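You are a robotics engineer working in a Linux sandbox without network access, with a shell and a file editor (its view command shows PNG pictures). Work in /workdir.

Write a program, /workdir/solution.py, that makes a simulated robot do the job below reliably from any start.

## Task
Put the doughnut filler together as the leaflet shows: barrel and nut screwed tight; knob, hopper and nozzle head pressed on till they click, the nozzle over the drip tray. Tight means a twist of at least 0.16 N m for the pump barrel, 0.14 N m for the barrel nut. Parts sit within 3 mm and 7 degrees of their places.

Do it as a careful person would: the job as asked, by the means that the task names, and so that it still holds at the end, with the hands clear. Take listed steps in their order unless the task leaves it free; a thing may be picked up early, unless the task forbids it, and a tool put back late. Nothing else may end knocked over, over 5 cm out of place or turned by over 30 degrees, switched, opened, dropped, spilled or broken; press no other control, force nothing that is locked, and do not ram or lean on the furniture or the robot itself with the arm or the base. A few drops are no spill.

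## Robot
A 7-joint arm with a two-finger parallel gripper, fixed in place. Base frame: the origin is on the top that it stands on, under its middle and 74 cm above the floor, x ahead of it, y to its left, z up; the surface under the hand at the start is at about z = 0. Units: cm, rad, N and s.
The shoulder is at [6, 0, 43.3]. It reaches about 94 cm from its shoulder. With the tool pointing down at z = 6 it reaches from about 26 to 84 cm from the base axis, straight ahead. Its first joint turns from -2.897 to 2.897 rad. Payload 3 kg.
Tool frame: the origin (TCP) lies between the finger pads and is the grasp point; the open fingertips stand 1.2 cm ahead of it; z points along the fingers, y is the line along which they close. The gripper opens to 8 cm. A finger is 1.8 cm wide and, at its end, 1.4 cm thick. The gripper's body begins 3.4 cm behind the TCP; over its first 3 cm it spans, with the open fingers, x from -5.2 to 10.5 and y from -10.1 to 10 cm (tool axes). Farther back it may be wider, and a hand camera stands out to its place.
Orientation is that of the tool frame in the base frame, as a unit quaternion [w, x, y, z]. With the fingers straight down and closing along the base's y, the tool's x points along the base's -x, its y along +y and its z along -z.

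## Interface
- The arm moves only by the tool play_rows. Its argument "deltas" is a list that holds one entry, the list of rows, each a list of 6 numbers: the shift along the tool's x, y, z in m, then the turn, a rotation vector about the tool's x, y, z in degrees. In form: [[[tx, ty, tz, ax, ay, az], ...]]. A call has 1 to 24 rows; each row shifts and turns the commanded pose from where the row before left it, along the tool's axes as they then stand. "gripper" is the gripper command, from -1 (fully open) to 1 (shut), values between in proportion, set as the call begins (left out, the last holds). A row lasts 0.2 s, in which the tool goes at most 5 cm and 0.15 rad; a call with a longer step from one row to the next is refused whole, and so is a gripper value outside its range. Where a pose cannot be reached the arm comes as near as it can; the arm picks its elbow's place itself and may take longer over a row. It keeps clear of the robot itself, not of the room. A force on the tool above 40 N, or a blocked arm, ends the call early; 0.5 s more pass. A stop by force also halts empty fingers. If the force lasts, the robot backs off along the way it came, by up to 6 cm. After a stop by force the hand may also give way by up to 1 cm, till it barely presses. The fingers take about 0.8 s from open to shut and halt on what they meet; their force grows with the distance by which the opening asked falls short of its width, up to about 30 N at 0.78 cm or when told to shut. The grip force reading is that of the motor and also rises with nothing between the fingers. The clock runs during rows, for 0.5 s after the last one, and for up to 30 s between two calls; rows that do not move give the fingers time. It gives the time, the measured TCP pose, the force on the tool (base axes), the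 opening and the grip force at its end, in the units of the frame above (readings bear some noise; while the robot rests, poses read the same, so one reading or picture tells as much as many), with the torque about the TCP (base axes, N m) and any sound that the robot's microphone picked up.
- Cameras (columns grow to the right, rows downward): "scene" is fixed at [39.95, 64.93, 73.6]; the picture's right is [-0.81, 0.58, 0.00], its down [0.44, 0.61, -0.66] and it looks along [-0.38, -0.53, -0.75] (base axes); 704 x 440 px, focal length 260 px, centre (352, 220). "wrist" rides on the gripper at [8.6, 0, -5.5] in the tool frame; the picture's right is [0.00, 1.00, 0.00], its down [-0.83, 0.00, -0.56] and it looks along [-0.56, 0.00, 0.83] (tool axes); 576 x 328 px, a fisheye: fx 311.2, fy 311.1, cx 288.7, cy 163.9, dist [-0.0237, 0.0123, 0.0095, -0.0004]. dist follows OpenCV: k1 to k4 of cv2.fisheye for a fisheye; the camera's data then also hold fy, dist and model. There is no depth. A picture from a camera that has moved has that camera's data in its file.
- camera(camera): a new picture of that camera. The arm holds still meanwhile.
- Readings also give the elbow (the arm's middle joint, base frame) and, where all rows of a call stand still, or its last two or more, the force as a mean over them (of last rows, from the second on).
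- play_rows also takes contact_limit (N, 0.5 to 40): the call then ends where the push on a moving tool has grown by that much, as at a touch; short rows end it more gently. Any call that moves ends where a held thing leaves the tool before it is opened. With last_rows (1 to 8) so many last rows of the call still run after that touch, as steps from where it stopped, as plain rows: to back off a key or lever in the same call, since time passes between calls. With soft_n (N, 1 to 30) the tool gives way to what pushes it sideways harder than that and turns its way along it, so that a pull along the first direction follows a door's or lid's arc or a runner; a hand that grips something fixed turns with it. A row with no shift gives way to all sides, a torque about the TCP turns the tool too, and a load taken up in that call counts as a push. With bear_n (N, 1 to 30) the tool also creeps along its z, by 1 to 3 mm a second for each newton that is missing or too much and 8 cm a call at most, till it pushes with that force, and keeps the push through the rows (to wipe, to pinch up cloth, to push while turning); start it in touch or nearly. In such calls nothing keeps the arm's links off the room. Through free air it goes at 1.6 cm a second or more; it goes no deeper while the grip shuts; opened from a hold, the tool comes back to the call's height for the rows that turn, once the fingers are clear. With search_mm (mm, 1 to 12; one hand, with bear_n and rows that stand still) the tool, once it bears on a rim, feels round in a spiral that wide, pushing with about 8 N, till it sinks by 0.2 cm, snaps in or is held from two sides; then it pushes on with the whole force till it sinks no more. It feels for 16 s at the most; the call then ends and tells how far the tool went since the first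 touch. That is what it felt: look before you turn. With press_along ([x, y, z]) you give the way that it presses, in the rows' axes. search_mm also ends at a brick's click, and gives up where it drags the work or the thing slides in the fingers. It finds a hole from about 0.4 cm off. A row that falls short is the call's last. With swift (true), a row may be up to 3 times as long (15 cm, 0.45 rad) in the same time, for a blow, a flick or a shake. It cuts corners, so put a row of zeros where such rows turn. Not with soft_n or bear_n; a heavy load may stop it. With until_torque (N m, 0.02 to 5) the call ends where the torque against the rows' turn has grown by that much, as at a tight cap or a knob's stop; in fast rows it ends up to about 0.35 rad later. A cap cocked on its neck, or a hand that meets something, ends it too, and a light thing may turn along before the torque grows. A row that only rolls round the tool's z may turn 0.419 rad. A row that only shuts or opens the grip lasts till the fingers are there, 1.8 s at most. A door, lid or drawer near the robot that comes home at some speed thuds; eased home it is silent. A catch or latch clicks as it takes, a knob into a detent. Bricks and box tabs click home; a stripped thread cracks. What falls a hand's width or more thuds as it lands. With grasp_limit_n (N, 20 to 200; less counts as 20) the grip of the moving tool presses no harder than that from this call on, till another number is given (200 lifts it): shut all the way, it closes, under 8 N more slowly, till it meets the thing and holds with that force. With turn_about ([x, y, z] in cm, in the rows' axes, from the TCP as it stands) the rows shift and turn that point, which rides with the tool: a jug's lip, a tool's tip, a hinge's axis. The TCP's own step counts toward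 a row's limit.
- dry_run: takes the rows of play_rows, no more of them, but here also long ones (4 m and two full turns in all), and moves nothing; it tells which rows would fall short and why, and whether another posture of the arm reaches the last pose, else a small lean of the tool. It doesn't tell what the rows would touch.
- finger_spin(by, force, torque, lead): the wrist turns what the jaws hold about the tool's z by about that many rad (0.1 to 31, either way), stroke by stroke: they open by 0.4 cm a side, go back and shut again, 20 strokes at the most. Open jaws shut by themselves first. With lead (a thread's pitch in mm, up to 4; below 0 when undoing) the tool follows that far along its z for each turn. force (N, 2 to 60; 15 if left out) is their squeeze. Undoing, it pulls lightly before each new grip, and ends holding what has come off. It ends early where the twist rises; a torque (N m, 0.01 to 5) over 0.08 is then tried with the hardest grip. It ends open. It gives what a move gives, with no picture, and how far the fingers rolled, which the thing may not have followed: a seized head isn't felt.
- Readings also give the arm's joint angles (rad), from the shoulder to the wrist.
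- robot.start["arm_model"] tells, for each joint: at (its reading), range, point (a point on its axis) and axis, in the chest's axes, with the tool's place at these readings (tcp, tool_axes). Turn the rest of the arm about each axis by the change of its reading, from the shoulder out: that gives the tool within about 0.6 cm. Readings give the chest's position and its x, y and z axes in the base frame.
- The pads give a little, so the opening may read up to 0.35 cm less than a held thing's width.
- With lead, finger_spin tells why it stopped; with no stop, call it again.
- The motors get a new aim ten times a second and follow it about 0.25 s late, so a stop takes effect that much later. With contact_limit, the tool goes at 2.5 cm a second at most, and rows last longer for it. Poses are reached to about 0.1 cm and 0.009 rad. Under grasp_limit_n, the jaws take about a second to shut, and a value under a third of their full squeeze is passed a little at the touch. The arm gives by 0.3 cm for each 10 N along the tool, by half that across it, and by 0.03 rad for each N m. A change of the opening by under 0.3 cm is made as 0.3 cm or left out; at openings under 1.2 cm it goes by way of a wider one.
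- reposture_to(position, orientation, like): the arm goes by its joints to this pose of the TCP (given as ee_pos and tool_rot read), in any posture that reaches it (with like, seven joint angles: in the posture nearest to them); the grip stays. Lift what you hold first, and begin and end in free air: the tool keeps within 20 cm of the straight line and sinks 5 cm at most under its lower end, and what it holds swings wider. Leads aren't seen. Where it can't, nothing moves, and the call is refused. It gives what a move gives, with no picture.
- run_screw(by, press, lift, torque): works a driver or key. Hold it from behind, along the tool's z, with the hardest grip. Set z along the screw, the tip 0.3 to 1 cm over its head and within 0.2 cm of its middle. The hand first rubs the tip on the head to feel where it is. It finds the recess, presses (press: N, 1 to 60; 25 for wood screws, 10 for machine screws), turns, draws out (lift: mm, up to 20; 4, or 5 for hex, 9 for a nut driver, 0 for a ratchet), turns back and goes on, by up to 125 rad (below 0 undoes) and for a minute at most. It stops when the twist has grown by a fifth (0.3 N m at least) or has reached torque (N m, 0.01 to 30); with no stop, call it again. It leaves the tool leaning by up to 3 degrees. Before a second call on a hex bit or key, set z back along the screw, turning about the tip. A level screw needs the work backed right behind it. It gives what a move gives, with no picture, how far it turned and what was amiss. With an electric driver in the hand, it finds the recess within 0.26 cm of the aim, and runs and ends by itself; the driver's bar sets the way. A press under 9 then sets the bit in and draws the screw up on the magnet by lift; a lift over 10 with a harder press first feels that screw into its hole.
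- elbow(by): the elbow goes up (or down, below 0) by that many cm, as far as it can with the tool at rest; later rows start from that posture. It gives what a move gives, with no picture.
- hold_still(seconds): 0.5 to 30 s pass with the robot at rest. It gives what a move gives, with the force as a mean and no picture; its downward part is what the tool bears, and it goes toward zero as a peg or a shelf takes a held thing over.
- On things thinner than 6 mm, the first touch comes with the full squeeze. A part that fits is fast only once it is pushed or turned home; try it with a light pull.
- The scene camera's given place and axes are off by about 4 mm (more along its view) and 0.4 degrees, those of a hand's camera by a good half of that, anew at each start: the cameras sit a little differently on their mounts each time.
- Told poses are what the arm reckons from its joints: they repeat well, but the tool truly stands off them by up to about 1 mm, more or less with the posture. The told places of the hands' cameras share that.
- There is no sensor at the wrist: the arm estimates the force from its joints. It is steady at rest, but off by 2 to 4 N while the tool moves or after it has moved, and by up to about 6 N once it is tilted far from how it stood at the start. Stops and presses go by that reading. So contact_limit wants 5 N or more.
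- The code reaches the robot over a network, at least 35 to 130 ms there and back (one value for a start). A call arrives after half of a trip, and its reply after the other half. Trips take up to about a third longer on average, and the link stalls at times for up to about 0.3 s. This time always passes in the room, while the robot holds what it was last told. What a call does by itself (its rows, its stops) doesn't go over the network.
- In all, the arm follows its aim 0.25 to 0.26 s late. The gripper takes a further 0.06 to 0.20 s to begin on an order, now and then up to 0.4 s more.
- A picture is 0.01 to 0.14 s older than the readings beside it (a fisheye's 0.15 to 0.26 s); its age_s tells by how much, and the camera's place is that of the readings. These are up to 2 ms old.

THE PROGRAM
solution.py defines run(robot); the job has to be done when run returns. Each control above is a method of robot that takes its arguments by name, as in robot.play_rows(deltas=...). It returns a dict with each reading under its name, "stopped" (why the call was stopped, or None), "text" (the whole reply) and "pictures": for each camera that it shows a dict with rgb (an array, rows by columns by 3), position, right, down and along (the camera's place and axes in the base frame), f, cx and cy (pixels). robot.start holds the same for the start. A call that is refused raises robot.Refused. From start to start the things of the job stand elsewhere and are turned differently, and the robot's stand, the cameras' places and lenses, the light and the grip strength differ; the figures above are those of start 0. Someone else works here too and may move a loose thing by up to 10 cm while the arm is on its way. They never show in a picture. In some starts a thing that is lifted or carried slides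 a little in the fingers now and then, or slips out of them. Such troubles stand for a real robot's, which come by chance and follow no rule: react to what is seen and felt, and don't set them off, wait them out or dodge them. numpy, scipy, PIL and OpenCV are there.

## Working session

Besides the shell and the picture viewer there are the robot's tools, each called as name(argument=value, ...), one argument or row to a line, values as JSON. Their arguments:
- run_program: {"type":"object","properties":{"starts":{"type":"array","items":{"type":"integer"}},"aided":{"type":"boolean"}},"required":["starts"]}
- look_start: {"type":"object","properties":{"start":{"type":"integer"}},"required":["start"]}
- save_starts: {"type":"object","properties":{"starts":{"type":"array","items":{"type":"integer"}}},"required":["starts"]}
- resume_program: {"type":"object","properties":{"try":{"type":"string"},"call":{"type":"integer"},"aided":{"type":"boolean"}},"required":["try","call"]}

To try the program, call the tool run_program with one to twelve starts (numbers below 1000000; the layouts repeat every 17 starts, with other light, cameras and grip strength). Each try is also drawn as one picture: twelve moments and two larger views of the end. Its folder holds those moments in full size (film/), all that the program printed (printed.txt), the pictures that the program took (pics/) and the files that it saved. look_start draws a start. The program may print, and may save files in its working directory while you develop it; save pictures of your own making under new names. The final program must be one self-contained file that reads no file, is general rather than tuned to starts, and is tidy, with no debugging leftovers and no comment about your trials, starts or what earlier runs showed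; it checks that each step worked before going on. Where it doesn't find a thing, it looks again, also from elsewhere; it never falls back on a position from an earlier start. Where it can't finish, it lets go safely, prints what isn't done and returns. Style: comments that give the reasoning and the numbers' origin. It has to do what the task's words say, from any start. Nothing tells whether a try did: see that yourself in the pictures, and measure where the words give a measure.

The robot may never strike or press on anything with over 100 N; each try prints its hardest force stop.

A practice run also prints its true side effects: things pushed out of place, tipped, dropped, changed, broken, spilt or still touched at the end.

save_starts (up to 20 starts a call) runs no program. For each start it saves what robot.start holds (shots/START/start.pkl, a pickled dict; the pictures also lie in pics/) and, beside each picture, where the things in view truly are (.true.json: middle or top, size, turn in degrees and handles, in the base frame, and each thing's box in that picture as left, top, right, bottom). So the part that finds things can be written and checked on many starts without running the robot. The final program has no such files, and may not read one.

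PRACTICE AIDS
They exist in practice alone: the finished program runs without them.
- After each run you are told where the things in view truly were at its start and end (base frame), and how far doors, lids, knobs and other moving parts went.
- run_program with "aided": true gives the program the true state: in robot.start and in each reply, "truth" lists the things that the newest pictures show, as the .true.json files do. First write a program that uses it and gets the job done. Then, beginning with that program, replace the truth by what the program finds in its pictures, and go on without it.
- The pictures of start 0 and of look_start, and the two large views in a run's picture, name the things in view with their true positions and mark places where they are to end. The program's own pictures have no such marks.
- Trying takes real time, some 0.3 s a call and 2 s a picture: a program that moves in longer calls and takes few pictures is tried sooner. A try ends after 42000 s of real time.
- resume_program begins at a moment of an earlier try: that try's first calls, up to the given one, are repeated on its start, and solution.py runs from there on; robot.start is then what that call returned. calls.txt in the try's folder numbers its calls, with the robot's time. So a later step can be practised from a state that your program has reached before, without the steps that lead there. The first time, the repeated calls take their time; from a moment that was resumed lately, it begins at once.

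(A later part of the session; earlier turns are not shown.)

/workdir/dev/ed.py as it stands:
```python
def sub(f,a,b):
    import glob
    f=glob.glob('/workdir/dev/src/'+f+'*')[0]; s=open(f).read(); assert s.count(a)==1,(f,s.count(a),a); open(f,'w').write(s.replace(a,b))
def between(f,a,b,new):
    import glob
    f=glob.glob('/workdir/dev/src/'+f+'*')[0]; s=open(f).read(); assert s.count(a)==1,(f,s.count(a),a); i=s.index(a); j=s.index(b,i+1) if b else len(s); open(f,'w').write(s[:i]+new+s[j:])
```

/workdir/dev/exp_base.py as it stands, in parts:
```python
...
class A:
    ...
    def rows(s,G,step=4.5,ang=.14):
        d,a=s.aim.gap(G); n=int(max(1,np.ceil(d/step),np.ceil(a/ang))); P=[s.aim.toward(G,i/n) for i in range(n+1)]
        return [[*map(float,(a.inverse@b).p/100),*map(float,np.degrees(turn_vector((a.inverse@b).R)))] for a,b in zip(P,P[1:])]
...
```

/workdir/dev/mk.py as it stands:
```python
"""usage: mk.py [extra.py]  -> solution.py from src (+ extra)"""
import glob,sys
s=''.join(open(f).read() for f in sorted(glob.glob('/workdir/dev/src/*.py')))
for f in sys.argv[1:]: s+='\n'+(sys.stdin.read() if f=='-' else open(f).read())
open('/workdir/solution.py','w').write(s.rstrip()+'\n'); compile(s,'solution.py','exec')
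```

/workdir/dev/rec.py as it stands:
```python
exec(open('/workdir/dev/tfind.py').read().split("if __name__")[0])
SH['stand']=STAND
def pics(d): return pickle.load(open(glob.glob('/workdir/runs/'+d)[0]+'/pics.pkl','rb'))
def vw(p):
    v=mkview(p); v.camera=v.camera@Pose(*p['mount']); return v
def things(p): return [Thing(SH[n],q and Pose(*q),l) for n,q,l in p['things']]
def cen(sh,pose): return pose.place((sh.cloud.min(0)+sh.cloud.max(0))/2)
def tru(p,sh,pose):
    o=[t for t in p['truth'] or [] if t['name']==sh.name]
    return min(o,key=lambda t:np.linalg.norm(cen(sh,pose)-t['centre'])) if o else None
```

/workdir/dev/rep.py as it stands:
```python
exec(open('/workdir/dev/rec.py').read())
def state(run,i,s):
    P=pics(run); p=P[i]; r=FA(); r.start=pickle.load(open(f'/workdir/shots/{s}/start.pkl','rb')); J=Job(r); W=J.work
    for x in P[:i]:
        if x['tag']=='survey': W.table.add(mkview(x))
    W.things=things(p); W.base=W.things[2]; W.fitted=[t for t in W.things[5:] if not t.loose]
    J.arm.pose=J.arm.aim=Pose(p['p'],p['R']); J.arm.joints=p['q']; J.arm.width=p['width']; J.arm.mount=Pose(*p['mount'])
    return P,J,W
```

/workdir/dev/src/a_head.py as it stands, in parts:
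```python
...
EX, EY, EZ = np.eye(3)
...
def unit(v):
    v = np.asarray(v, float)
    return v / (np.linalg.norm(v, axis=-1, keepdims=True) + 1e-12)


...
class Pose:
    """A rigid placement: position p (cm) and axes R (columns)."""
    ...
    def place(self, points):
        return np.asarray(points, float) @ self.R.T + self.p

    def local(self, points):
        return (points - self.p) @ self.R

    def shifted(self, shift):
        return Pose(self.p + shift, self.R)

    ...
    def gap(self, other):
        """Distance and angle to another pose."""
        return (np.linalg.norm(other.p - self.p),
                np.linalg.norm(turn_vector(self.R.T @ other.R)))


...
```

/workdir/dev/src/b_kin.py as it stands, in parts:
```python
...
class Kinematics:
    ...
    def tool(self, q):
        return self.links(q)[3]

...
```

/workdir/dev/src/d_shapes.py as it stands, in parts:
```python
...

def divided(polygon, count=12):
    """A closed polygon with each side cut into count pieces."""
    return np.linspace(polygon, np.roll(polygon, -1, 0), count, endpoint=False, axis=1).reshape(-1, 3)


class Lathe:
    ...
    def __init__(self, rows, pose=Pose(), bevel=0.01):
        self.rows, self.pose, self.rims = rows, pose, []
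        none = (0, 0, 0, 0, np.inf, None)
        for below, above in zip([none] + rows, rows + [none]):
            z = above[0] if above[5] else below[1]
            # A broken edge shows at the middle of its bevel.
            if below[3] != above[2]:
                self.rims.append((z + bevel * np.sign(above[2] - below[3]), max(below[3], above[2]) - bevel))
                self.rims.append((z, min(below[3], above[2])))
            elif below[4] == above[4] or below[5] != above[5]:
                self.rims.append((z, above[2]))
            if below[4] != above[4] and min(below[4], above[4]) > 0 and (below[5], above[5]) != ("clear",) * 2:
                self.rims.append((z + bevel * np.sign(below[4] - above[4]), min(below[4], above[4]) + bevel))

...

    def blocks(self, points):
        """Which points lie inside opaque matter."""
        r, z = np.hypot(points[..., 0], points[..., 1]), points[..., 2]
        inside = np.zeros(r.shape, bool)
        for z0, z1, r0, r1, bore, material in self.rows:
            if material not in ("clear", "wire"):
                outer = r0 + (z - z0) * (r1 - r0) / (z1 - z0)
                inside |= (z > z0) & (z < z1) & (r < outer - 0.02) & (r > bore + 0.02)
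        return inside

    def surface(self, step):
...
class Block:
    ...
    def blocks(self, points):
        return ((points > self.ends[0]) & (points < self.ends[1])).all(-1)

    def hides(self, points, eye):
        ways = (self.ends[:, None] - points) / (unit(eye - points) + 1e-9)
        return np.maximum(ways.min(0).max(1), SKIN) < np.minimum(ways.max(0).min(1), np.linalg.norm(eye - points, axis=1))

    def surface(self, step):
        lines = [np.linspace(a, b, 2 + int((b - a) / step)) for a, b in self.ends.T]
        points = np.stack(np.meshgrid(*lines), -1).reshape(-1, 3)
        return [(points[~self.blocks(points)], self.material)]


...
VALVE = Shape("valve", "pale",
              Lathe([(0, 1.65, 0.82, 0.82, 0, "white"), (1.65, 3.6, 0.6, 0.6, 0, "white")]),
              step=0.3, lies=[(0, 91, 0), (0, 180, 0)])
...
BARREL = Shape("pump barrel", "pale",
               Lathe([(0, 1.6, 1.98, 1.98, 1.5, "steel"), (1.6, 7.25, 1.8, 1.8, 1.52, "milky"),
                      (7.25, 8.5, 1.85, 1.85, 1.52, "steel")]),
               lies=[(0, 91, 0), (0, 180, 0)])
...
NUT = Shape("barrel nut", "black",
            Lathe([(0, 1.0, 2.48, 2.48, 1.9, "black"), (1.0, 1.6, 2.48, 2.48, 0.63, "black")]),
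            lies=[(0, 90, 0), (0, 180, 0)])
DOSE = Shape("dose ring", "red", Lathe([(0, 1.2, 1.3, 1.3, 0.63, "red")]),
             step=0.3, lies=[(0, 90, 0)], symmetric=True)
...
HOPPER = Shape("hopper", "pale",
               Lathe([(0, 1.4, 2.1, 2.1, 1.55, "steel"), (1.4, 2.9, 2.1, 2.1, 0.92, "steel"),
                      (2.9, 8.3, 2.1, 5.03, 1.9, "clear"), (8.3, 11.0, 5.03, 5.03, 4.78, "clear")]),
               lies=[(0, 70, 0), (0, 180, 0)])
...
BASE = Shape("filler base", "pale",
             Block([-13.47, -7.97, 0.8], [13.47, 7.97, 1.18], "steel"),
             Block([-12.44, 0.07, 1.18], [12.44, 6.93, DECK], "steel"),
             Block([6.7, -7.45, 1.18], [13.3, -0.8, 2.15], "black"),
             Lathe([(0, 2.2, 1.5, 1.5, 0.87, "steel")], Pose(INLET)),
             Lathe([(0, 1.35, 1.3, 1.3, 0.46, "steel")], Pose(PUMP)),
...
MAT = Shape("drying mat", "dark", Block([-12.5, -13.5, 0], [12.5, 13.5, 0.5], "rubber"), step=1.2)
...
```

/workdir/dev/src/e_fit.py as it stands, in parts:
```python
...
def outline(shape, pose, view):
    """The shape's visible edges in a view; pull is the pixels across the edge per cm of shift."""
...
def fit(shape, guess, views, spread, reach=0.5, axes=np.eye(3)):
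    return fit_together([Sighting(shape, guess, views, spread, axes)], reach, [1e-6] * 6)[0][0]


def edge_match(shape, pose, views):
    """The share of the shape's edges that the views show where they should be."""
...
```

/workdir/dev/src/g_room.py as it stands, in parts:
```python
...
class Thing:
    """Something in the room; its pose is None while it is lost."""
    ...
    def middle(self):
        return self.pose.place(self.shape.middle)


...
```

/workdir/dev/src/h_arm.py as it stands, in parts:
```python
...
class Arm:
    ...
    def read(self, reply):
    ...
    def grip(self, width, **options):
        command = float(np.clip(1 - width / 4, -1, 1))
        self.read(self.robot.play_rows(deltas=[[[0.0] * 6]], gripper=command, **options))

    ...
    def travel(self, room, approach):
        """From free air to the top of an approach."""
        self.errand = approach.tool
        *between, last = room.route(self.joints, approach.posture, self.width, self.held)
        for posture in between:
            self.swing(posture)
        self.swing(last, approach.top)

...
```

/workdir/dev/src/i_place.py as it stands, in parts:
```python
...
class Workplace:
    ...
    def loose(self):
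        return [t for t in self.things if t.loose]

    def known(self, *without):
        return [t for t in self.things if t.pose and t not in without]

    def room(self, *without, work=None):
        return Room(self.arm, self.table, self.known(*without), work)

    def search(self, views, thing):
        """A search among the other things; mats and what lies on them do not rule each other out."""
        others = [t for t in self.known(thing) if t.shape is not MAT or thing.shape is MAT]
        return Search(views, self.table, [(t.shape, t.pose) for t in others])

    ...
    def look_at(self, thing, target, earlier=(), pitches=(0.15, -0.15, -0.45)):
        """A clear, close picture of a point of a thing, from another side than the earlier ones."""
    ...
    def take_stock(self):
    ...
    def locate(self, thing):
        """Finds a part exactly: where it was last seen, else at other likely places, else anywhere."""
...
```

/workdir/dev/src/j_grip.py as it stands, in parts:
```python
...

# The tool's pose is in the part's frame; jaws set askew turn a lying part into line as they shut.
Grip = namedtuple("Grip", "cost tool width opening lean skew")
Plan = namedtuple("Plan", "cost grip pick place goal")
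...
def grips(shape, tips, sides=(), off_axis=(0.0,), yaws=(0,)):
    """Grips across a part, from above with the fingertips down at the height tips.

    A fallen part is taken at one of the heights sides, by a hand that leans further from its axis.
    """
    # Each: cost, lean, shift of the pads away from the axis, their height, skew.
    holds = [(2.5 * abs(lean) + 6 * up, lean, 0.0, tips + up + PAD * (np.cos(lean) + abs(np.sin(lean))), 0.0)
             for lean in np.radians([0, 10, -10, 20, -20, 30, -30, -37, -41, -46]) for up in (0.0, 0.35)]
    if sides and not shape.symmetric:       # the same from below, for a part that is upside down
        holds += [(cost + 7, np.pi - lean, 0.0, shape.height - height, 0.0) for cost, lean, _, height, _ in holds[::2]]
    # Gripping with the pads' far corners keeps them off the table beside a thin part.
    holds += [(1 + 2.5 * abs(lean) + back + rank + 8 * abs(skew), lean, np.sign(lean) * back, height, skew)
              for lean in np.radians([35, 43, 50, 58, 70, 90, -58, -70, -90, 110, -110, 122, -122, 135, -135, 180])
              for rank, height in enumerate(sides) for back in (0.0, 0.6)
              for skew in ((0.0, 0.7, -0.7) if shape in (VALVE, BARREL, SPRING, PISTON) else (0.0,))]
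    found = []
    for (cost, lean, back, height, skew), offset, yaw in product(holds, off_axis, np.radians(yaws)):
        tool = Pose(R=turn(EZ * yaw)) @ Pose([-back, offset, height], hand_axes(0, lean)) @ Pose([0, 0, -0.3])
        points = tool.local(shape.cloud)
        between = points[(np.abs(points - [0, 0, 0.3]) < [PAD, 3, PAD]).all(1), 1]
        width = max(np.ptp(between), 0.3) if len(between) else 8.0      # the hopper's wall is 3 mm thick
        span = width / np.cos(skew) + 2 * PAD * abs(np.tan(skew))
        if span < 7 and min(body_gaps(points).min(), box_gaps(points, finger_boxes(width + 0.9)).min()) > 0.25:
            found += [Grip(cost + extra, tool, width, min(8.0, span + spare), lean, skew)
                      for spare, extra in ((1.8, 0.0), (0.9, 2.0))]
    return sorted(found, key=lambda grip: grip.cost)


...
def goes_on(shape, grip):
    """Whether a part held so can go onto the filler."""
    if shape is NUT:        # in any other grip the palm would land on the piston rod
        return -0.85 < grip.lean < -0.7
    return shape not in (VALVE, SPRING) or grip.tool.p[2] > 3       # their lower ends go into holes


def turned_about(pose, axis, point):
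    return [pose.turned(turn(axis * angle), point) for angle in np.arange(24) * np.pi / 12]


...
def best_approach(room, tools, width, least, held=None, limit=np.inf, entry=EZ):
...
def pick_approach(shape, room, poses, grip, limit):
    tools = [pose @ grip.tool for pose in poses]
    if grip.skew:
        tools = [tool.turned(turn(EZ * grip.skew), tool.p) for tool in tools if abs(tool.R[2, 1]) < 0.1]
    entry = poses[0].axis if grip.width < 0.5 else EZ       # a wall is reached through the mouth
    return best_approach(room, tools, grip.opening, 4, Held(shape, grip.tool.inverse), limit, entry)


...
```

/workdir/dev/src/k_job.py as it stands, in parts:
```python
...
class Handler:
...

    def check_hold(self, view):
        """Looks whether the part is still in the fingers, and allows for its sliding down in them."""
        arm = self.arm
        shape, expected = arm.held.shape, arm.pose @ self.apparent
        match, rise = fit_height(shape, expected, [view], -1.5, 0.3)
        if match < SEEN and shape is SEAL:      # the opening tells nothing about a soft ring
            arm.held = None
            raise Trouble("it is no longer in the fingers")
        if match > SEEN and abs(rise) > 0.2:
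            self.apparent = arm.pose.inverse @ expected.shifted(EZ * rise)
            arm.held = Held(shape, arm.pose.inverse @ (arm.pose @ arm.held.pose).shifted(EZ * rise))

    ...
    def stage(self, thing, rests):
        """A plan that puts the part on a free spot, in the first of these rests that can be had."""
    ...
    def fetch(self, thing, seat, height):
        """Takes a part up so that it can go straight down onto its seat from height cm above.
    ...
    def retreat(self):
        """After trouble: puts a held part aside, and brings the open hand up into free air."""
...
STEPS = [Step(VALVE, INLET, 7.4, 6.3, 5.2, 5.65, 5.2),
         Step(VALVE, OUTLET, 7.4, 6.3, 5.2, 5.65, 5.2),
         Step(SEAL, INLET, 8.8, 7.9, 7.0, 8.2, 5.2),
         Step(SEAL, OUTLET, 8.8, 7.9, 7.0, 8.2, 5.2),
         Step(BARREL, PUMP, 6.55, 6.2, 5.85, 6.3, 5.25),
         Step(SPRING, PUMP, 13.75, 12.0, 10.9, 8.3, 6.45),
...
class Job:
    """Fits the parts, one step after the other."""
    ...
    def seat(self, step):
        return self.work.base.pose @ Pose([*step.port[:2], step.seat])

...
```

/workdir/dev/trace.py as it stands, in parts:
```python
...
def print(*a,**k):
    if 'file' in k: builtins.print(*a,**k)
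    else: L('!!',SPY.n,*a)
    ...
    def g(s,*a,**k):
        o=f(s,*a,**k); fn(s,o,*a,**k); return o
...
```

```bash
cd /workdir && cat > /tmp/e.py <<'E'
exec(open('/workdir/dev/ed.py').read())
sub('d','''def divided(''','''SKIN = 0.18     # matter this near to a point is its own surface, and does not hide it


def divided(''')
sub('d','''        self.rows, self.pose, self.rims = rows, pose, []
''','''        self.rows, self.pose, self.rims = rows, pose, []
        self.middle = EZ * (rows[0][0] + rows[-1][1]) / 2
        self.reach = np.hypot(rows[-1][1] - self.middle[2], max(max(row[2:4]) for row in rows))
''')
between('d','''    def blocks(self, points):
        """Which points lie inside''','''        inside = np.zeros''','''    def hides(self, points, eye):
        """Which points have opaque matter between them and the eye."""
        rays = unit(eye - points)
        ends = ((self.middle - points) * rays).sum(1) + [[-self.reach], [self.reach]]
        way = np.geomspace(*np.clip(ends, SKIN, np.linalg.norm(eye - points, axis=1)), 20, axis=1)
        x, y, z = np.moveaxis(points[:, None] + rays[:, None] * way[..., None], 2, 0)
        r = np.hypot(x, y)
''')
sub('d','        return inside\n','        return inside.any(1)\n')
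sub('d','''    def blocks(self, points):
        return ((points > self.ends[0]) & (points < self.ends[1])).all(-1)

''','')
sub('d','points[~self.blocks(points)]','points[(points[:, None] == self.ends).any((1, 2))]')
E
python3 /tmp/e.py; grep -n "blocks" dev/src/*.py; python3 dev/mk.py; cat > /tmp/a.py <<'E'
exec(open('/workdir/dev/rep.py').read())
def tryit(run,i,s,shape,step):
    P,J,W=state(run,i,s); t=[t for t in W.loose() if t.shape is shape][0]; W.locate=lambda t:None; t0=time.time()
    def pick(t,p): J.handler.thing=t; print(t.shape.name,np.degrees(p.grip.lean).round(),p.grip.tool.p,p.grip.skew,'%.1f %.1f %.1f'%(p.grip.cost,p.pick.cost,p.place.cost),p.goal.p,round(p.goal.tilt,1))
    def sd(w,g): J.handler.thing.pose=g
    J.handler.pick=pick; J.handler.set_down=sd; step=STEPS[step]
    try: J.handler.fetch(t,J.seat(step).shifted(EZ*(step.lowest-step.seat)),step.clear+1.5-step.lowest)
    except Trouble as e: print(e)
    print(round(time.time()-t0),'s')
tryit('022_start17',27,17,DOSE,8); tryit('022_start22',98,22,BARREL,4); tryit('022_start23',30,23,VALVE,1); tryit('022_start33',186,33,HOPPER,10)
for run,s in (('022_start17',17),('022_start27',27),('021_start2',2)):
  o=[]
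  for p in pics(run):
    if p['tag'] in('check_hold','carry') and p['held']:
        v=vw(p); th=things(p); b=th[2]; tool=Pose(p['p'],p['R'])
        if np.linalg.norm((tool.p-b.pose.p)[:2])>16: continue
        n=len(outline(BASE,b.pose,v).points)
        v.screens=[t for t in th if t.pose and t is not b and t.shape is not MAT]+[Thing(SH[p['held'][0]],tool@Pose(*p['held'][1:]))]
        f=fit(BASE,b.pose,[v],[0.3,0.3,0.01,0.003,0.003,0.02],0.4); o.append('%d/%d/%d'%(100*len(outline(BASE,b.pose,v).points)/n,100*edge_match(BASE,f,[v]),100*f.gap(b.pose)[0]))
  print(*o)
E
python3 /tmp/a.py
```

```text
there is no way to take hold of it
12 s
piston 0.0 [0.  0.  6.8] 0.0 0.0 1.7 0.0 [24.  46.   0.5] 0.0
pump barrel -58.0 [0.854 0.    8.159] -0.7 11.7 4.9 0.1 [ 6. 56.  0.] 0.0
pump barrel 10.0 [-0.052  0.     7.338] 0.0 0.4 0.0 0.1 [35.678 17.779  5.846] 0.0
21 s
pump barrel -58.0 [0.854 0.    3.659] -0.7 10.7 7.1 1.1 [56. 14.  0.] 0.0
valve 110.0 [-0.882  0.     0.697] 0.0 8.4 0.2 0.1 [ 46.    -41.8     0.835] 1.6
valve -70.0 [0.882 0.    3.403] 0.0 4.7 1.3 0.2 [34.019  0.237  5.197] 0.0
17 s
hopper -37.0 [ 0.181 -4.9   10.5  ] 0.0 1.6 1.7 0.0 [ 6. 46.  0.] 0.0
hopper 0.0 [ 0.   4.9 10.2] 0.0 0.0 0.0 0.5 [31.028 18.332  6.298] 0.0
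5 s

99/80/11 100/82/12 86/88/8 93/78/10 81/88/3 68/89/2 68/89/7 57/91/9 68/92/2 65/92/6 71/78/7 54/87/5 34/81/9
98/83/10 100/81/6 93/82/7 91/88/5 55/94/17 66/78/14 74/92/3 57/92/14 67/94/1 68/95/1 54/61/16 55/92/5 35/63/25
```

```bash
cd /workdir && cat > /tmp/e.py <<'E'
exec(open('/workdir/dev/ed.py').read())
sub('j','''# The tool's pose is in the part's frame; jaws set askew turn a lying part into line as they shut.
Grip = namedtuple("Grip", "cost tool width opening lean skew")''','''# The tool's pose is in the part's frame. In a tight place the open jaws are set askew or to one
# side, and push the part into line as they shut.
Grip = namedtuple("Grip", "cost tool width opening lean skew aside")''')
sub('j','''            found += [Grip(cost + extra, tool, width, min(8.0, span + spare), lean, skew)
                      for spare, extra in ((1.8, 0.0), (0.9, 2.0))]
''','''            settings = [(0.0, min(8.0, span + 1.8), 0.0), (2.0, span + 0.9, 0.0)]
            if shape is not HOPPER and not skew and (shape.height < 2 or 0.9 < abs(lean) < 2.2):    # cannot topple
                settings += [(6.0, 8.0, side * (3.4 - span / 2)) for side in (1, -1)]
            found += [Grip(cost + extra, tool, width, opening, lean, skew, aside) for extra, opening, aside in settings]
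''')
sub('j','''    tools = [pose @ grip.tool for pose in poses]
    if grip.skew:
''','''    tools = [pose @ grip.tool @ Pose(EY * grip.aside) for pose in poses]
    if grip.skew or grip.aside:
''')
sub('j','''    if shape is NUT:        # in any''','''    if grip.skew or grip.aside:     # its place in the fingers is then not known well enough
        return False
    if shape is NUT:        # in any''')
E
python3 /tmp/e.py;  python3 dev/mk.py; sed -i '/^for run,s in/,$d' /tmp/a.py; cp /tmp/a.py dev/tstate.py; python3 /tmp/a.py; bash tp | sed 's/str2[345]\/0//; s/barr>S [-0-9]*\/[01]\/[01]//; s/, ,/,/g'
```

```text
dose ring -37.0 [0.181 0.    2.05 ] 0.0 9.7 3.5 0.3 [ 8. 42.  0.] 0.0
dose ring -20.0 [0.103 0.    1.635] 0.0 0.9 0.0 0.2 [33.194 10.961 16.899] 0.0
6 s
piston 0.0 [0.  0.  6.8] 0.0 0.0 1.7 0.0 [24.  46.   0.5] 0.0
pump barrel -58.0 [0.854 0.    8.159] -0.7 11.7 4.9 0.1 [ 6. 56.  0.] 0.0
pump barrel 10.0 [-0.052  0.     7.338] 0.0 0.4 0.0 0.1 [35.678 17.779  5.846] 0.0
22 s
valve 90.0 [-0.9  0.   0.8] 0.0 13.5 2.7 0.0 [57.8   14.     0.835] 1.6
valve -70.0 [0.882 0.    3.403] 0.0 4.7 0.9 0.2 [34.019  0.237  5.197] 0.0
8 s
hopper -37.0 [ 0.181 -4.9   10.5  ] 0.0 1.6 1.7 0.0 [ 6. 46.  0.] 0.0
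hopper 0.0 [ 0.   4.9 10.2] 0.0 0.0 0.0 0.5 [31.028 18.332  6.298] 0.0
7 s
0 38s dose>S -37/4/0, nozz>S 0/1/0, //, barr 58/1/0, 
1 12s //, , knob>S 20/4/0
2 26s //, barr -70/2/8, knob>S 0/2/0, nozz>S 30/0/0
3 8s //, 
4 16s //, valv 58/0/0, 
5 20s dose>S -37/2/0, //, barr>S -58/2/1, 
6 19s //, valv -70/1/0, seal>S -41/2/1, 
7 7s //, 
8 15s //, 
9 10s //, seal>S 10/3/0, 
10 37s //, barr>L -110/0/0, , knob>S -46/3/1
11 17s //, 
12 32s //, valv>L -90/1/0, valv 58/0/0, barr>L 90/1/0, pist>S -70/2/0, 
13 11s //, pist>S -46/1/0, 
14 24s //, valv>S -58/2/1, barr>S 35/3/0, nozz -30/1/1
15 14s //, spri>S 43/2/1, 
16 21s //, valv>L 90/8/0, valv 58/2/0, seal>S -41/2/2, 
```

```bash
cd /workdir && python3 dev/mk.py dev/dbg.py dev/trace.py
```

```text
(no output)
```

run_program(
  starts=[17,22,23,33,19,31],
  aided=true,
)

```text
start 17: the program ran to its end; ended at 1303 s after 676 calls; force stops 0; side effects: none; picture: runs/024_start17/film.png
truly, at the start (base frame, cm): filler base middle [29.6, 12.7, 3.7], turned -89.0 degrees; valve middle [44.1, 26.5, 1.8], turned -100.0 degrees; seal ring middle [35.6, 40.0, 1.0], turned 20.0 degrees; valve middle [43.8, 0.7, 1.8], turned 179.0 degrees; seal ring middle [19.8, 51.6, 1.0], turned -80.0 degrees; hopper lid middle [33.6, -19.9, 2.2], turned -157.0 degrees; spring middle [16.1, -27.4, 2.6], turned 137.0 degrees; piston middle [23.7, -26.2, 5.0], turned 27.0 degrees; dose ring middle [16.4, 9.0, 0.6], turned -38.0 degrees; hopper middle [34.2, 56.0, 6.0], turned -93.0 degrees; nozzle head middle [43.1, 14.7, 2.3], turned 166.0 degrees; pump barrel middle [46.7, -9.8, 2.4], turned -22.0 degrees; barrel nut middle [32.3, -37.9, 0.8], turned -85.0 degrees; pump knob middle [50.6, 17.0, 1.5], turned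 -158.0 degrees; drying mat middle [30.5, 45.3, 0.3], turned -80.0 degrees
truly, at the end (base frame, cm): filler base middle [29.6, 12.7, 3.7], turned -89.0 degrees; seal ring middle [33.2, 21.6, 5.7], turned 62.0 degrees; seal ring middle [33.3, 3.0, 5.7], turned -50.0 degrees; hopper lid middle [33.1, 21.5, 18.1], turned -97.0 degrees; spring middle [33.3, 11.0, 9.0], turned -100.0 degrees; piston middle [33.2, 11.0, 16.0], turned 103.0 degrees; dose ring middle [33.2, 11.0, 14.9], turned -32.0 degrees; hopper middle [33.0, 21.6, 11.6], turned 57.0 degrees; nozzle head middle [30.4, 3.0, 8.4], turned -90.0 degrees; pump barrel middle [33.1, 11.0, 9.5], turned 106.0 degrees; barrel nut middle [33.1, 11.0, 13.5], turned -38.0 degrees; pump knob middle [33.2, 11.0, 21.0], turned 180.0 degrees; drying mat middle [30.5, 45.3, 0.3], turned -80.0 degrees

start 22: the program ran to its end; ended at 1233 s after 630 calls; force stops 0; side effects: none; picture: runs/024_start22/film.png
truly, at the start (base frame, cm): filler base middle [32.1, 19.5, 3.7], turned -86.0 degrees; valve middle [37.2, 49.1, 2.3], turned -150.0 degrees; seal ring middle [32.0, 39.0, 1.0], turned 60.0 degrees; valve middle [30.3, -18.2, 2.3], turned -47.0 degrees; seal ring middle [52.0, 47.8, 0.5], turned 132.0 degrees; hopper lid middle [41.7, -10.4, 2.2], turned -176.0 degrees; spring middle [22.2, -26.6, 2.6], turned -128.0 degrees; piston middle [28.4, 0.6, 5.0], turned 131.0 degrees; dose ring middle [17.5, 14.2, 0.6], turned 148.0 degrees; hopper middle [37.1, 59.7, 6.0], turned 109.0 degrees; nozzle head middle [51.6, 37.2, 2.3], turned -81.0 degrees; pump barrel middle [26.9, -8.7, 2.5], turned 33.0 degrees; barrel nut middle [44.3, -20.9, 1.3], turned -126.0 degrees; pump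 knob middle [48.8, 29.2, 1.5], turned 128.0 degrees; drying mat middle [34.5, -9.0, 0.3], turned -90.0 degrees; leaflet middle [60.2, -0.4, 13.3], turned -93.0 degrees
truly, at the end (base frame, cm): filler base middle [32.1, 19.5, 3.7], turned -86.0 degrees; seal ring middle [35.1, 28.6, 5.7], turned -86.0 degrees; seal ring middle [36.3, 9.9, 5.7], turned 46.0 degrees; hopper lid middle [35.0, 28.4, 18.1], turned 10.0 degrees; dose ring middle [35.7, 17.9, 14.9], turned 168.0 degrees; hopper middle [35.1, 28.5, 11.6], turned -123.0 degrees; nozzle head middle [33.4, 9.7, 8.4], turned -86.0 degrees; pump barrel middle [35.7, 17.9, 9.5], turned 63.0 degrees; barrel nut middle [35.7, 17.9, 13.5], turned 20.0 degrees; pump knob middle [35.7, 17.9, 21.0], turned 102.0 degrees; drying mat middle [26.3, 48.3, 0.3], turned -87.0 degrees; leaflet middle [60.2, -0.4, 13.3], turned -93.0 degrees; drying mat middle [34.5, -9.0, 0.3], turned -90.0 degrees

start 23: the program ran to its end; ended at 1228 s after 608 calls; force stops 1, the hardest at 41 N; side effects: none; picture: runs/024_start23/film.png
truly, at the start (base frame, cm): filler base middle [43.8, -3.5, 3.7], turned 140.0 degrees; valve middle [47.8, 14.5, 1.8], turned -116.0 degrees; seal ring middle [17.0, 11.3, 1.0], turned -45.0 degrees; valve middle [71.5, -9.7, 0.8], turned -51.0 degrees; seal ring middle [6.3, 28.4, 0.5], turned -62.0 degrees; hopper lid middle [79.7, -29.7, 2.2], turned 101.0 degrees; spring middle [56.6, -49.0, 2.6], turned -159.0 degrees; piston middle [38.4, -16.3, 4.5], turned -35.0 degrees; dose ring middle [65.7, -34.6, 1.1], turned 149.0 degrees; hopper middle [35.0, 32.4, 3.8], turned -82.0 degrees; nozzle head middle [32.3, 16.8, 2.8], turned -55.0 degrees; pump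 barrel middle [64.4, -9.7, 2.0], turned 123.0 degrees; barrel nut middle [41.9, -25.1, 0.8], turned -81.0 degrees; pump knob middle [33.0, -11.9, 1.5], turned -40.0 degrees
truly, at the end (base frame, cm): filler base middle [43.8, -3.4, 3.7], turned 140.0 degrees; seal ring middle [48.3, -11.8, 5.7], turned 80.0 degrees; seal ring middle [34.0, 0.3, 5.7], turned -150.0 degrees; hopper lid middle [48.2, -11.7, 18.1], turned -90.0 degrees; spring middle [40.1, -4.9, 9.0], turned -124.0 degrees; piston middle [40.2, -4.9, 16.0], turned 46.0 degrees; dose ring middle [40.2, -4.9, 14.9], turned -12.0 degrees; hopper middle [48.2, -11.8, 11.6], turned 78.0 degrees; nozzle head middle [35.9, 2.4, 8.4], turned 140.0 degrees; pump barrel middle [40.1, -4.9, 9.5], turned 150.0 degrees; barrel nut middle [40.1, -4.9, 13.5], turned -50.0 degrees; pump knob middle [40.2, -4.9, 21.0], turned 69.0 degrees; drying mat middle [68.7, -28.8, 0.3], turned -45.0 degrees; leaflet middle [84.8, -6.2, 13.3], turned -46.0 degrees

start 33: the program ran to its end; ended at 1426 s after 713 calls; force stops 0; side effects: none; picture: runs/024_start33/film.png
truly, at the start (base frame, cm): filler base middle [34.2, 9.5, 3.7], turned -49.0 degrees; valve middle [39.2, 35.6, 1.8], turned 42.0 degrees; seal ring middle [9.9, 25.5, 1.0], turned -45.0 degrees; valve middle [42.8, -4.7, 0.8], turned 39.0 degrees; seal ring middle [-4.7, 24.9, 0.5], turned 149.0 degrees; hopper lid middle [73.2, -18.4, 2.0], turned -25.0 degrees; spring middle [56.4, 6.6, 2.6], turned -173.0 degrees; piston middle [47.2, -33.8, 4.5], turned -100.0 degrees; dose ring middle [40.2, -16.7, 0.6], turned -128.0 degrees; hopper middle [5.4, 46.1, 3.9], turned 93.0 degrees; nozzle head middle [28.0, 46.4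, 2.2], turned 125.0 degrees; pump barrel middle [51.6, -9.0, 2.5], turned 48.0 degrees; barrel nut middle [63.3, -8.9, 1.3], turned -66.0 degrees; pump knob middle [25.2, -3.8, 1.5], turned -88.0 degrees; leaflet middle [74.5, 12.3, 13.3], turned -45.0 degrees; drying mat middle [59.7, -9.6, 0.3], turned -51.0 degrees
truly, at the end (base frame, cm): filler base middle [34.3, 9.5, 3.7], turned -49.0 degrees; seal ring middle [31.1, 18.4, 5.7], turned -92.0 degrees; seal ring middle [43.4, 4.4, 5.7], turned -69.0 degrees; hopper lid middle [31.2, 18.3, 18.1], turned -104.0 degrees; spring middle [38.0, 10.5, 9.0], turned -162.0 degrees; piston middle [38.1, 10.4, 16.0], turned -44.0 degrees; dose ring middle [38.1, 10.4, 14.9], turned -91.0 degrees; hopper middle [31.1, 18.4, 11.6], turned 129.0 degrees; nozzle head middle [41.3, 2.5, 8.4], turned -49.0 degrees; pump barrel middle [38.1, 10.4, 9.5], turned 41.0 degrees; barrel nut middle [38.1, 10.4, 13.5], turned -59.0 degrees; pump knob middle [38.1, 10.4, 21.0], turned -91.0 degrees; drying mat middle [16.6, 32.2, 0.3], turned -45.0 degrees

start 19: the program ran to its end; ended at 1692 s after 924 calls; force stops 1, the hardest at 40 N; side effects: filler nozzle on the floor; picture: runs/024_start19/film.png
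truly, at the start (base frame, cm): filler base middle [37.0, 2.6, 3.7], turned -38.0 degrees; valve middle [43.4, 28.6, 1.8], turned -175.0 degrees; seal ring middle [24.1, 21.0, 1.0], turned 142.0 degrees; valve middle [43.0, -24.1, 2.3], turned 74.0 degrees; seal ring middle [30.3, 25.2, 1.0], turned -141.0 degrees; hopper lid middle [65.6, -30.4, 2.2], turned 74.0 degrees; spring middle [22.9, -11.4, 2.6], turned -10.0 degrees; piston middle [32.6, -17.2, 4.5], turned -104.0 degrees; dose ring middle [58.6, -21.4, 1.1], turned -83.0 degrees; hopper middle [21.9, 35.3, 6.0], turned 56.0 degrees; nozzle head middle [-5.8, 29.8, 2.3], turned -161.0 degrees; pump barrel middle [44.1, 15.3, 2.0], turned -58.0 degrees; barrel nut middle [54.1, -11.5, 1.3], turned -16.0 degrees; pump knob middle [11.3, 29.7, 2.0], turned 66.0 degrees; leaflet middle [73.5, 3.7, 13.3], turned -44.0 degrees; drying mat middle [58.2, -20.9, 0.3], turned -30.0 degrees
truly, at the end (base frame, cm): filler base middle [37.0, 2.5, 3.7], turned -38.0 degrees; seal ring middle [32.2, 10.7, 5.7], turned 180.0 degrees; valve middle [47.0, -0.6, 7.0], turned -24.0 degrees; seal ring middle [47.0, -0.6, 5.7], turned 168.0 degrees; hopper lid middle [65.6, -30.4, 2.2], turned 74.0 degrees; piston middle [40.5, 4.2, 16.0], turned -82.0 degrees; dose ring middle [40.5, 4.3, 14.9], turned -48.0 degrees; hopper middle [32.1, 10.7, 11.6], turned -26.0 degrees; pump barrel middle [40.5, 4.2, 9.5], turned -127.0 degrees; barrel nut middle [40.5, 4.2, 13.5], turned -9.0 degrees; pump knob middle [40.5, 4.2, 21.0], turned -49.0 degrees

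start 31: the program ran to its end; ended at 1482 s after 787 calls; force stops 0; side effects: none; picture: runs/024_start31/film.png
truly, at the start (base frame, cm): filler base middle [21.9, 23.3, 3.7], turned -45.0 degrees; valve middle [16.7, 8.0, 1.8], turned -57.0 degrees; seal ring middle [-9.9, 60.1, 0.5], turned -128.0 degrees; valve middle [41.3, 23.9, 1.8], turned 45.0 degrees; seal ring middle [-19.7, 44.9, 0.5], turned -168.0 degrees; hopper lid middle [39.9, 9.8, 2.2], turned 164.0 degrees; spring middle [21.3, 40.5, 2.6], turned 124.0 degrees; piston middle [47.6, -17.8, 4.5], turned 64.0 degrees; dose ring middle [35.5, -1.0, 1.1], turned -46.0 degrees; hopper middle [7.8, 59.0, 6.0], turned -64.0 degrees; nozzle head middle [34.2, 30.2, 2.3], turned 66.0 degrees; pump barrel middle [18.1, -9.8, 2.0], turned 59.0 degrees; barrel nut middle [46.5, -1.0, 1.3], turned -49.0 degrees; pump knob middle [35.7, 42.3, 1.5], turned 165.0 degrees; leaflet middle [60.4, 26.3, 13.3], turned -45.0 degrees; drying mat middle [44.9, 3.9, 0.3], turned -45.0 degrees
truly, at the end (base frame, cm): filler base middle [21.9, 23.3, 3.7], turned -45.0 degrees; seal ring middle [18.2, 32.0, 5.7], turned 98.0 degrees; seal ring middle [31.5, 18.9, 5.7], turned -135.0 degrees; hopper lid middle [18.2, 32.0, 18.1], turned -121.0 degrees; spring middle [25.7, 24.5, 9.0], turned 124.0 degrees; piston middle [25.7, 24.5, 16.0], turned 154.0 degrees; dose ring middle [25.7, 24.5, 14.9], turned -3.0 degrees; hopper middle [18.2, 32.0, 11.6], turned 53.0 degrees; nozzle head middle [29.4, 16.8, 8.4], turned -43.0 degrees; pump barrel middle [25.7, 24.5, 9.5], turned -163.0 degrees; barrel nut middle [25.7, 24.5, 13.5], turned -5.0 degrees; pump knob middle [25.7, 24.5, 21.0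], turned 105.0 degrees; drying mat middle [2.5, 46.3, 0.3], turned -45.0 degrees; leaflet middle [60.4, 26.3, 13.3], turned -45.0 degrees
```

```bash
cd /workdir && ./sm 024 | sed 's/Not fitted[^|]*//'
```

```text
024_start17: !! 271 pump barrel: it slipped out of the fingers|!! 535 pump knob: it slipped out of the fingers|feel 573 [33.84,11.07,22.14] [0.38,0.01,-0.85]|!! 672 The filler is put together.|END 13 672 1302.7|
024_start19: !! 450 pump knob: it slipped out of the fingers|!! 603 nozzle head: it slipped out of the fingers|!! 671 nozzle head: it is nowhere to be seen|!! 741 nozzle head: it is nowhere to be seen|!! 810 nozzle head: it is nowhere to be seen|!! 874 nozzle head: it is nowhere to be seen|!! 922 nozzle head: the nozzle head cannot be looked at from anywhere|!! 924 |END 11 924 1691.7|
024_start22: !! 563 hopper lid: it slipped out of the fingers|!! 585 hopper lid: it is no longer where it was seen|!! 630 The filler is put together.|END 13 630 1233.1|
024_start23: feel 109 [34.61,0.85,8.64] [0.06,-0.09,0.01]|!! 131 seal ring: it is no longer where it was seen|!! 604 The filler is put together.|END 13 604 1228.3|
024_start31: !! 148 seal ring: it is no longer in the fingers|!! 613 hopper: it slipped out of the fingers|!! 647 hopper: it slipped out of the fingers|!! 783 The filler is put together.|END 13 783 1482.3|
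024_start33: feel 391 [37.63,10.46,18.38] [-0.47,0.08,-0.03]|!! 711 The filler is put together.|END 13 711 1425.9|
```

```bash
cd /workdir && ./al 024_start19 599 603 q; ./lf 024_start19 p | grep -A5 -m1 '== .*nozzle' | tail -3;  for r in 19 23; do grep "passed its" runs/024_start$r/all.txt | cut -c1-130; done; cat > dev/slips.py <<'E'
import glob,re,sys,numpy as np
for f in sorted(sum([glob.glob(f'/workdir/runs/{a}*/all.txt') for a in sys.argv[1:]],[])):
    L=[l for l in open(f) if ' p[' in l]
    for i,l in enumerate(L):
        if 'left the tool' in l:
            j=max(k for k in range(i) if "'gripper'" in L[k]); P=lambda l:np.array(eval(re.search(r' p(\[[^\]]*\])',l)[1])).round().astype(int); T=lambda l:float(re.search(r' t([\d.]+)',l)[1])
            print(f.split('/')[3][2:],l.split()[0],P(L[j]),P(l),'%.1fs'%(T(l)-T(L[j])),end='; ')
E
python3 dev/slips.py 021 022 024
```

```text
599 {'gripper': 1.0} t1204.9 p[16.08,47.89,3.4] F[1.6,1.1,0.7] Mz0.15 w4.29/28   q [ 1.48  0.76 -0.11  2.36 -0.1  -0.14 -2.66]
600 camera 164 
601  t1207.0 p[16.09,47.86,15.85] F[-0.4,0.8,-1.9] Mz-0.03 w4.29/28   q [ 1.52  0.37 -0.15  2.51 -0.08  0.1  -2.71]
602 repost  t1210.5 p[42.49,29.34,25.52] F[-0.3,0.6,-2.1] Mz-0.14 w4.29/28   q [ 0.72  0.07 -0.04  2.5  -0.05  0.58 -1.44]
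603 repost  t1212.1 p[47.2,18.76,29.4] F[-0.1,0.0,0.4] Mz0.13 w0.0/22 the held thing left the tool {'heard': 'thud'} q [ 0.6  -0.04 -0.16  2.51 -0.11  0.72 -0.91]
 insp 567 154 nozzle head 0.00 [33.28 -17.67 2.68] err[41.87 -46.89 0.68] tilt90/0
 shows 155 nozzle head True 0.75 0.10 err[-0.06 0.06 0.] tilt0/0
 shows 156 nozzle head True 0.52 0.18 err[-0.06 0.06 0.] tilt0/0
144 play_r {'gripper': 0.07937609719449268} t259.1 p[24.29, 20.95, 2.23] F[0.0, 1.4, 1.8] Mz0.02 w3.72/2 stopped in row 1: the for
222 play_r {'gripper': 0.0793760971944929} t433.5 p[6.24, 28.43, 1.64] F[1.9, 1.0, 5.4] Mz-0.13 w3.53/4 stopped in row 1: the forc
1_start3 116 [39 33  2] [39 32 14] 3.8s; 1_start4 475 [17 44  3] [17 43 15] 1.8s; 2_start22 210 [52 48  1] [52 48  3] 0.9s; 2_start22 269 [26 -9  3] [26 -9 15] 2.1s; 2_start29 277 [43  5  6] [43  5 12] 1.3s; 2_start29 356 [ 32 -18   2] [ 32 -18  18] 3.7s; 4_start17 271 [26 40  8] [26 40 17] 1.6s; 4_start17 535 [51 17  2] [51 17 15] 2.1s; 4_start19 450 [11 30  3] [11 30 15] 2.1s; 4_start19 603 [16 48  3] [47 19 29] 7.2s; 4_start22 563 [ 42 -10   3] [ 42 -10  15] 1.9s; 4_start31 613 [ 9 64 11] [18 44 23] 3.8s; 4_start31 647 [ 5 60  9] [ 9 52 22] 5.4s; 
```

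```bash
cd /workdir && cat > dev/x_drop.py <<'E'
def assemble(self):
    work,arm,H=self.work,self.arm,self.handler; work.take_stock(); rng=np.random.default_rng(int(work.base.pose.p[0]*100))
    for t in work.loose()[::-1]:
        try:
            work.locate(t); plan=H.stage(t,t.shape.rests); H.pick(t,plan)
            spot=work.base.pose.place([rng.uniform(-11,11),rng.uniform(-6,5),0]); room=work.room()
            goals=turned_about(Pose(spot+EZ*13),EZ,spot)
            way=best_approach(room,[g@arm.held.pose.inverse for g in goals],8,0,arm.held)
            arm.travel(room,way); arm.held=None; arm.grip(8); arm.robot.hold_still(seconds=3)
            views=[work.look_at(t,spot+EZ*3)]
            o=[x for x in SPY.truth if x['name']==t.shape.name and not any(k.shape is t.shape and np.linalg.norm(k.middle-x['centre'])<1.5 for k in work.known())]
            if not o: L('DROP',t.shape.name,'gone'); continue
            x=min(o,key=lambda x:np.linalg.norm(spot-x['centre'])); c=np.array(x['centre']); l=work.base.pose.local(c)
            t.pose=Pose(c-t.shape.middle)
            if abs(l[0])<16 and abs(l[1])<11:
                for _ in range(3): views.append(work.look_at(t,c+rng.normal(0,2,3)*[1,1,0],views))
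            L('DROP',t.shape.name,len(views),len(PICS)-1,l.round(1),x['tilt'])
        except Trouble as e: print(e); H.retreat()
Job.assemble=assemble
E
python3 dev/mk.py dev/dbg.py dev/trace.py dev/x_drop.py
```

```text
(no output)
```

run_program(
  starts=[20,24,28],
  aided=true,
)

```text
start 20: the program ran to its end; ended at 735 s after 412 calls; force stops 0; side effects: none; picture: runs/025_start20/film.png
truly, at the start (base frame, cm): filler base middle [38.2, 3.6, 3.7], turned -54.0 degrees; valve middle [42.0, 18.7, 1.8], turned -143.0 degrees; seal ring middle [8.4, 38.8, 0.8], turned 121.0 degrees; valve middle [72.2, -25.8, 1.8], turned 176.0 degrees; seal ring middle [39.2, 33.1, 0.5], turned 56.0 degrees; hopper lid middle [76.8, -16.5, 2.2], turned -154.0 degrees; spring middle [47.9, 21.0, 2.6], turned -156.0 degrees; piston middle [29.7, -13.7, 4.5], turned 114.0 degrees; dose ring middle [52.9, -24.0, 1.0], turned -67.0 degrees; hopper middle [50.5, 36.5, 5.5], turned -36.0 degrees; nozzle head middle [21.1, 34.7, 2.8], turned -146.0 degrees; pump barrel middle [62.2, -16.5, 2.5], turned 40.0 degrees; barrel nut middle [54.2, -13.0, 1.3], turned -21.0 degrees; pump knob middle [24.1, 46.8, 1.5], turned 36.0 degrees; drying mat middle [62.6, -13.8, 0.3], turned -45.0 degrees
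truly, at the end (base frame, cm): filler base middle [38.2, 3.6, 3.7], turned -54.0 degrees; valve middle [39.0, 13.4, 6.0], turned 7.0 degrees; seal ring middle [31.9, 2.8, 1.7], turned 103.0 degrees; valve middle [37.2, 8.6, 7.0], turned -65.0 degrees; seal ring middle [34.7, 0.7, 5.6], turned 166.0 degrees; hopper lid middle [37.1, -3.8, 5.1], turned 132.0 degrees; spring middle [35.1, 1.4, 3.8], turned -40.0 degrees; piston middle [39.1, -19.6, 1.0], turned -156.0 degrees; dose ring middle [41.8, 7.7, 5.8], turned -10.0 degrees; hopper middle [41.4, -12.9, 4.8], turned -8.0 degrees; nozzle head middle [55.8, 9.3, 2.3], turned 107.0 degrees; pump barrel middle [47.7, -2.8, 9.2], turned 25.0 degrees; barrel nut middle [30.0, -3.6, 0.8], turned 114.0 degrees; pump knob middle [37.3, 5.2, 6.7], turned -152.0 degrees; drying mat middle [62.6, -13.8, 0.3], turned -45.0 degrees; drying mat middle [16.6, 27.7, 0.3], turned -53.0 degrees

start 24: the program ran to its end; ended at 700 s after 381 calls; force stops 0; side effects: none; picture: runs/025_start24/film.png
truly, at the start (base frame, cm): filler base middle [46.7, -1.4, 3.7], turned -45.0 degrees; valve middle [23.3, 43.0, 1.8], turned -143.0 degrees; seal ring middle [52.8, 13.2, 0.5], turned -85.0 degrees; valve middle [66.0, -32.5, 2.3], turned 9.0 degrees; seal ring middle [7.6, 30.7, 0.5], turned -137.0 degrees; hopper lid middle [76.5, -27.7, 2.2], turned 131.0 degrees; spring middle [60.6, 7.6, 2.6], turned -89.0 degrees; piston middle [55.2, -39.9, 4.5], turned -61.0 degrees; dose ring middle [37.6, -9.9, 0.6], turned -21.0 degrees; hopper middle [33.2, 23.0, 6.0], turned -27.0 degrees; nozzle head middle [57.2, 26.9, 2.3], turned -136.0 degrees; pump barrel middle [64.2, -9.6, 2.5], turned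 -122.0 degrees; barrel nut middle [66.0, -22.2, 1.3], turned -86.0 degrees; pump knob middle [38.8, 33.1, 1.5], turned 89.0 degrees; drying mat middle [64.5, -23.1, 0.3], turned -45.0 degrees
truly, at the end (base frame, cm): filler base middle [46.7, -1.4, 3.7], turned -45.0 degrees; valve middle [39.2, 4.4, 3.0], turned 48.0 degrees; seal ring middle [37.9, 1.7, 1.7], turned -102.0 degrees; valve middle [39.5, -9.4, 0.8], turned -142.0 degrees; seal ring middle [40.5, -2.1, 1.7], turned 29.0 degrees; hopper lid middle [39.0, 2.3, 6.7], turned -56.0 degrees; spring middle [42.6, 4.8, 8.0], turned 120.0 degrees; piston middle [42.6, -10.3, 1.7], turned -28.0 degrees; dose ring middle [37.5, -9.9, 0.6], turned -22.0 degrees; hopper middle [29.7, -9.6, 3.9], turned -122.0 degrees; nozzle head middle [47.7, 7.1, 6.0], turned -112.0 degrees; pump barrel middle [46.2, -5.2, 3.7], turned -160.0 degrees; barrel nut middle [48.1, 13.8, 0.8], turned 61.0 degrees; pump knob middle [47.6, 39.9, 1.7], turned 3.0 degrees; drying mat middle [26.2, 19.4, 0.3], turned -48.0 degrees; drying mat middle [64.5, -23.1, 0.3], turned -45.0 degrees

start 28: the program ran to its end; ended at 756 s after 425 calls; force stops 1, the hardest at 52 N; side effects: filler valve on the floor; filler valve on the floor; filler barrel on the floor; picture: runs/025_start28/film.png
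truly, at the start (base frame, cm): filler base middle [27.0, -19.0, 3.7], turned -90.0 degrees; valve middle [26.2, 0.2, 2.3], turned -163.0 degrees; seal ring middle [49.3, -0.4, 0.5], turned -40.0 degrees; valve middle [42.1, -32.7, 1.8], turned 105.0 degrees; seal ring middle [17.0, 31.4, 0.5], turned 140.0 degrees; hopper lid middle [28.5, -41.0, 2.2], turned 81.0 degrees; spring middle [10.2, -34.9, 2.6], turned -99.0 degrees; piston middle [26.0, -57.5, 5.0], turned 149.0 degrees; dose ring middle [9.7, -26.2, 0.6], turned 143.0 degrees; hopper middle [36.4, 29.7, 5.5], turned -118.0 degrees; nozzle head middle [34.7, 4.0, 2.8], turned -100.0 degrees; pump barrel middle [8.3, -54.4, 2.0], turned 34.0 degrees; barrel nut middle [30.3, -67.4, 0.8], turned -17.0 degrees; pump knob middle [50.3, -17.9, 1.5], turned -170.0 degrees; drying mat middle [29.5, -49.0, 0.3], turned -90.0 degrees; leaflet middle [55.5, -46.0, 13.3], turned -90.0 degrees
truly, at the end (base frame, cm):
```

```bash
cd /workdir && for r in 20 24 28; do ./lf 025_start$r p | grep -E 'DROP|!!|Error' | sed 's/DROP //' | tr '\n' ';'; echo; done
```

```text
valve 4 31 [-4.5 2.1 7.] 0;valve 4 41 [-7.2 6.1 6.] 90;spring 4 51 [1.1 -3.3 3.8] 0;knob 4 61 [-0.9 0.8 6.7] 0;barrel nut 4 71 [4.2 -4.9 2.] 180;piston 4 81 [8.9 -1.8 4.7] 129;nozzle head 1 88 [5.8 17.6 2.3] 0;dose 4 98 [-0.4 5. 5.8] 180;seal 4 108 [2. -4.9 6.1] 29;seal 4 118 [-2.8 -5.6 1.7] 0;barrel 4 128 [10.7 3.7 9.2] 90;hopper 4 138 [15.2 -6.7 4.8] 87;hopper lid 4 148 [5.5 -5.2 5.1] 35;!! 407 Not fitted: valve, valve, seal, seal ring, barrel, spring, piston, barrel nut, dose ring, pump knob, hopper, nozzle head, hopper lid;
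valve 4 29 [-8.9 -1.3 3.1] 27;valve 4 39 [-1.9 0.9 7.] 0;spring 4 49 [-5.8 1.1 7.8] 0;knob 1 56 [-28.4 29.9 1.7] 63;barrel nut 1 63 [-9.6 11.8 0.8] 180;piston 4 73 [3.4 -8.5 1.7] 108;nozzle head 4 83 [-5.2 6.8 6.1] 90;!! 235 the hand did not get down to it;seal 4 98 [-3.6 -4.9 1.7] 180;seal 4 108 [-8.1 -4. 1.7] 0;barrel 4 118 [2.8 -2.6 3.7] 82;hopper 1 125 [-6. -17.8 3.9] 70;hopper lid 4 135 [-7.9 -2.7 6.7] 55;!! 380 Not fitted: valve, valve, seal, seal ring, barrel, spring, piston, barrel nut, dose ring, pump knob, hopper, nozzle head, hopper lid;
valve 1 26 [10.2 -30.1 1.8] 0;valve 4 36 [-5.2 3.7 7.] 0;spring 4 46 [2.1 -3.3 3.8] 0;knob 4 56 [9.3 2.8 8.9] 0;barrel nut 4 66 [-5. -5.6 2.] 0;!! 207 it slipped out of the fingers;nozzle head 1 79 [-7.4 -12.9 2.3] 0;dose 4 89 [-2.4 -1.8 1.8] 180;seal 4 99 [-2.6 2.3 5.7] 0;seal 4 109 [5.3 11. 0.5] 0;barrel 1 116 [9.9 -76.5 -72.] 91;!! 377 the arm was stopped: the force on the tool passed its limit at 52 N (the readings are from after the stop); the commanded pose is now;hopper lid gone;!! 406 Not fitted: valve, valve, seal, seal ring, barrel, spring, piston, barrel nut, dose ring, pump knob, hopper, nozzle head, hopper lid;
```

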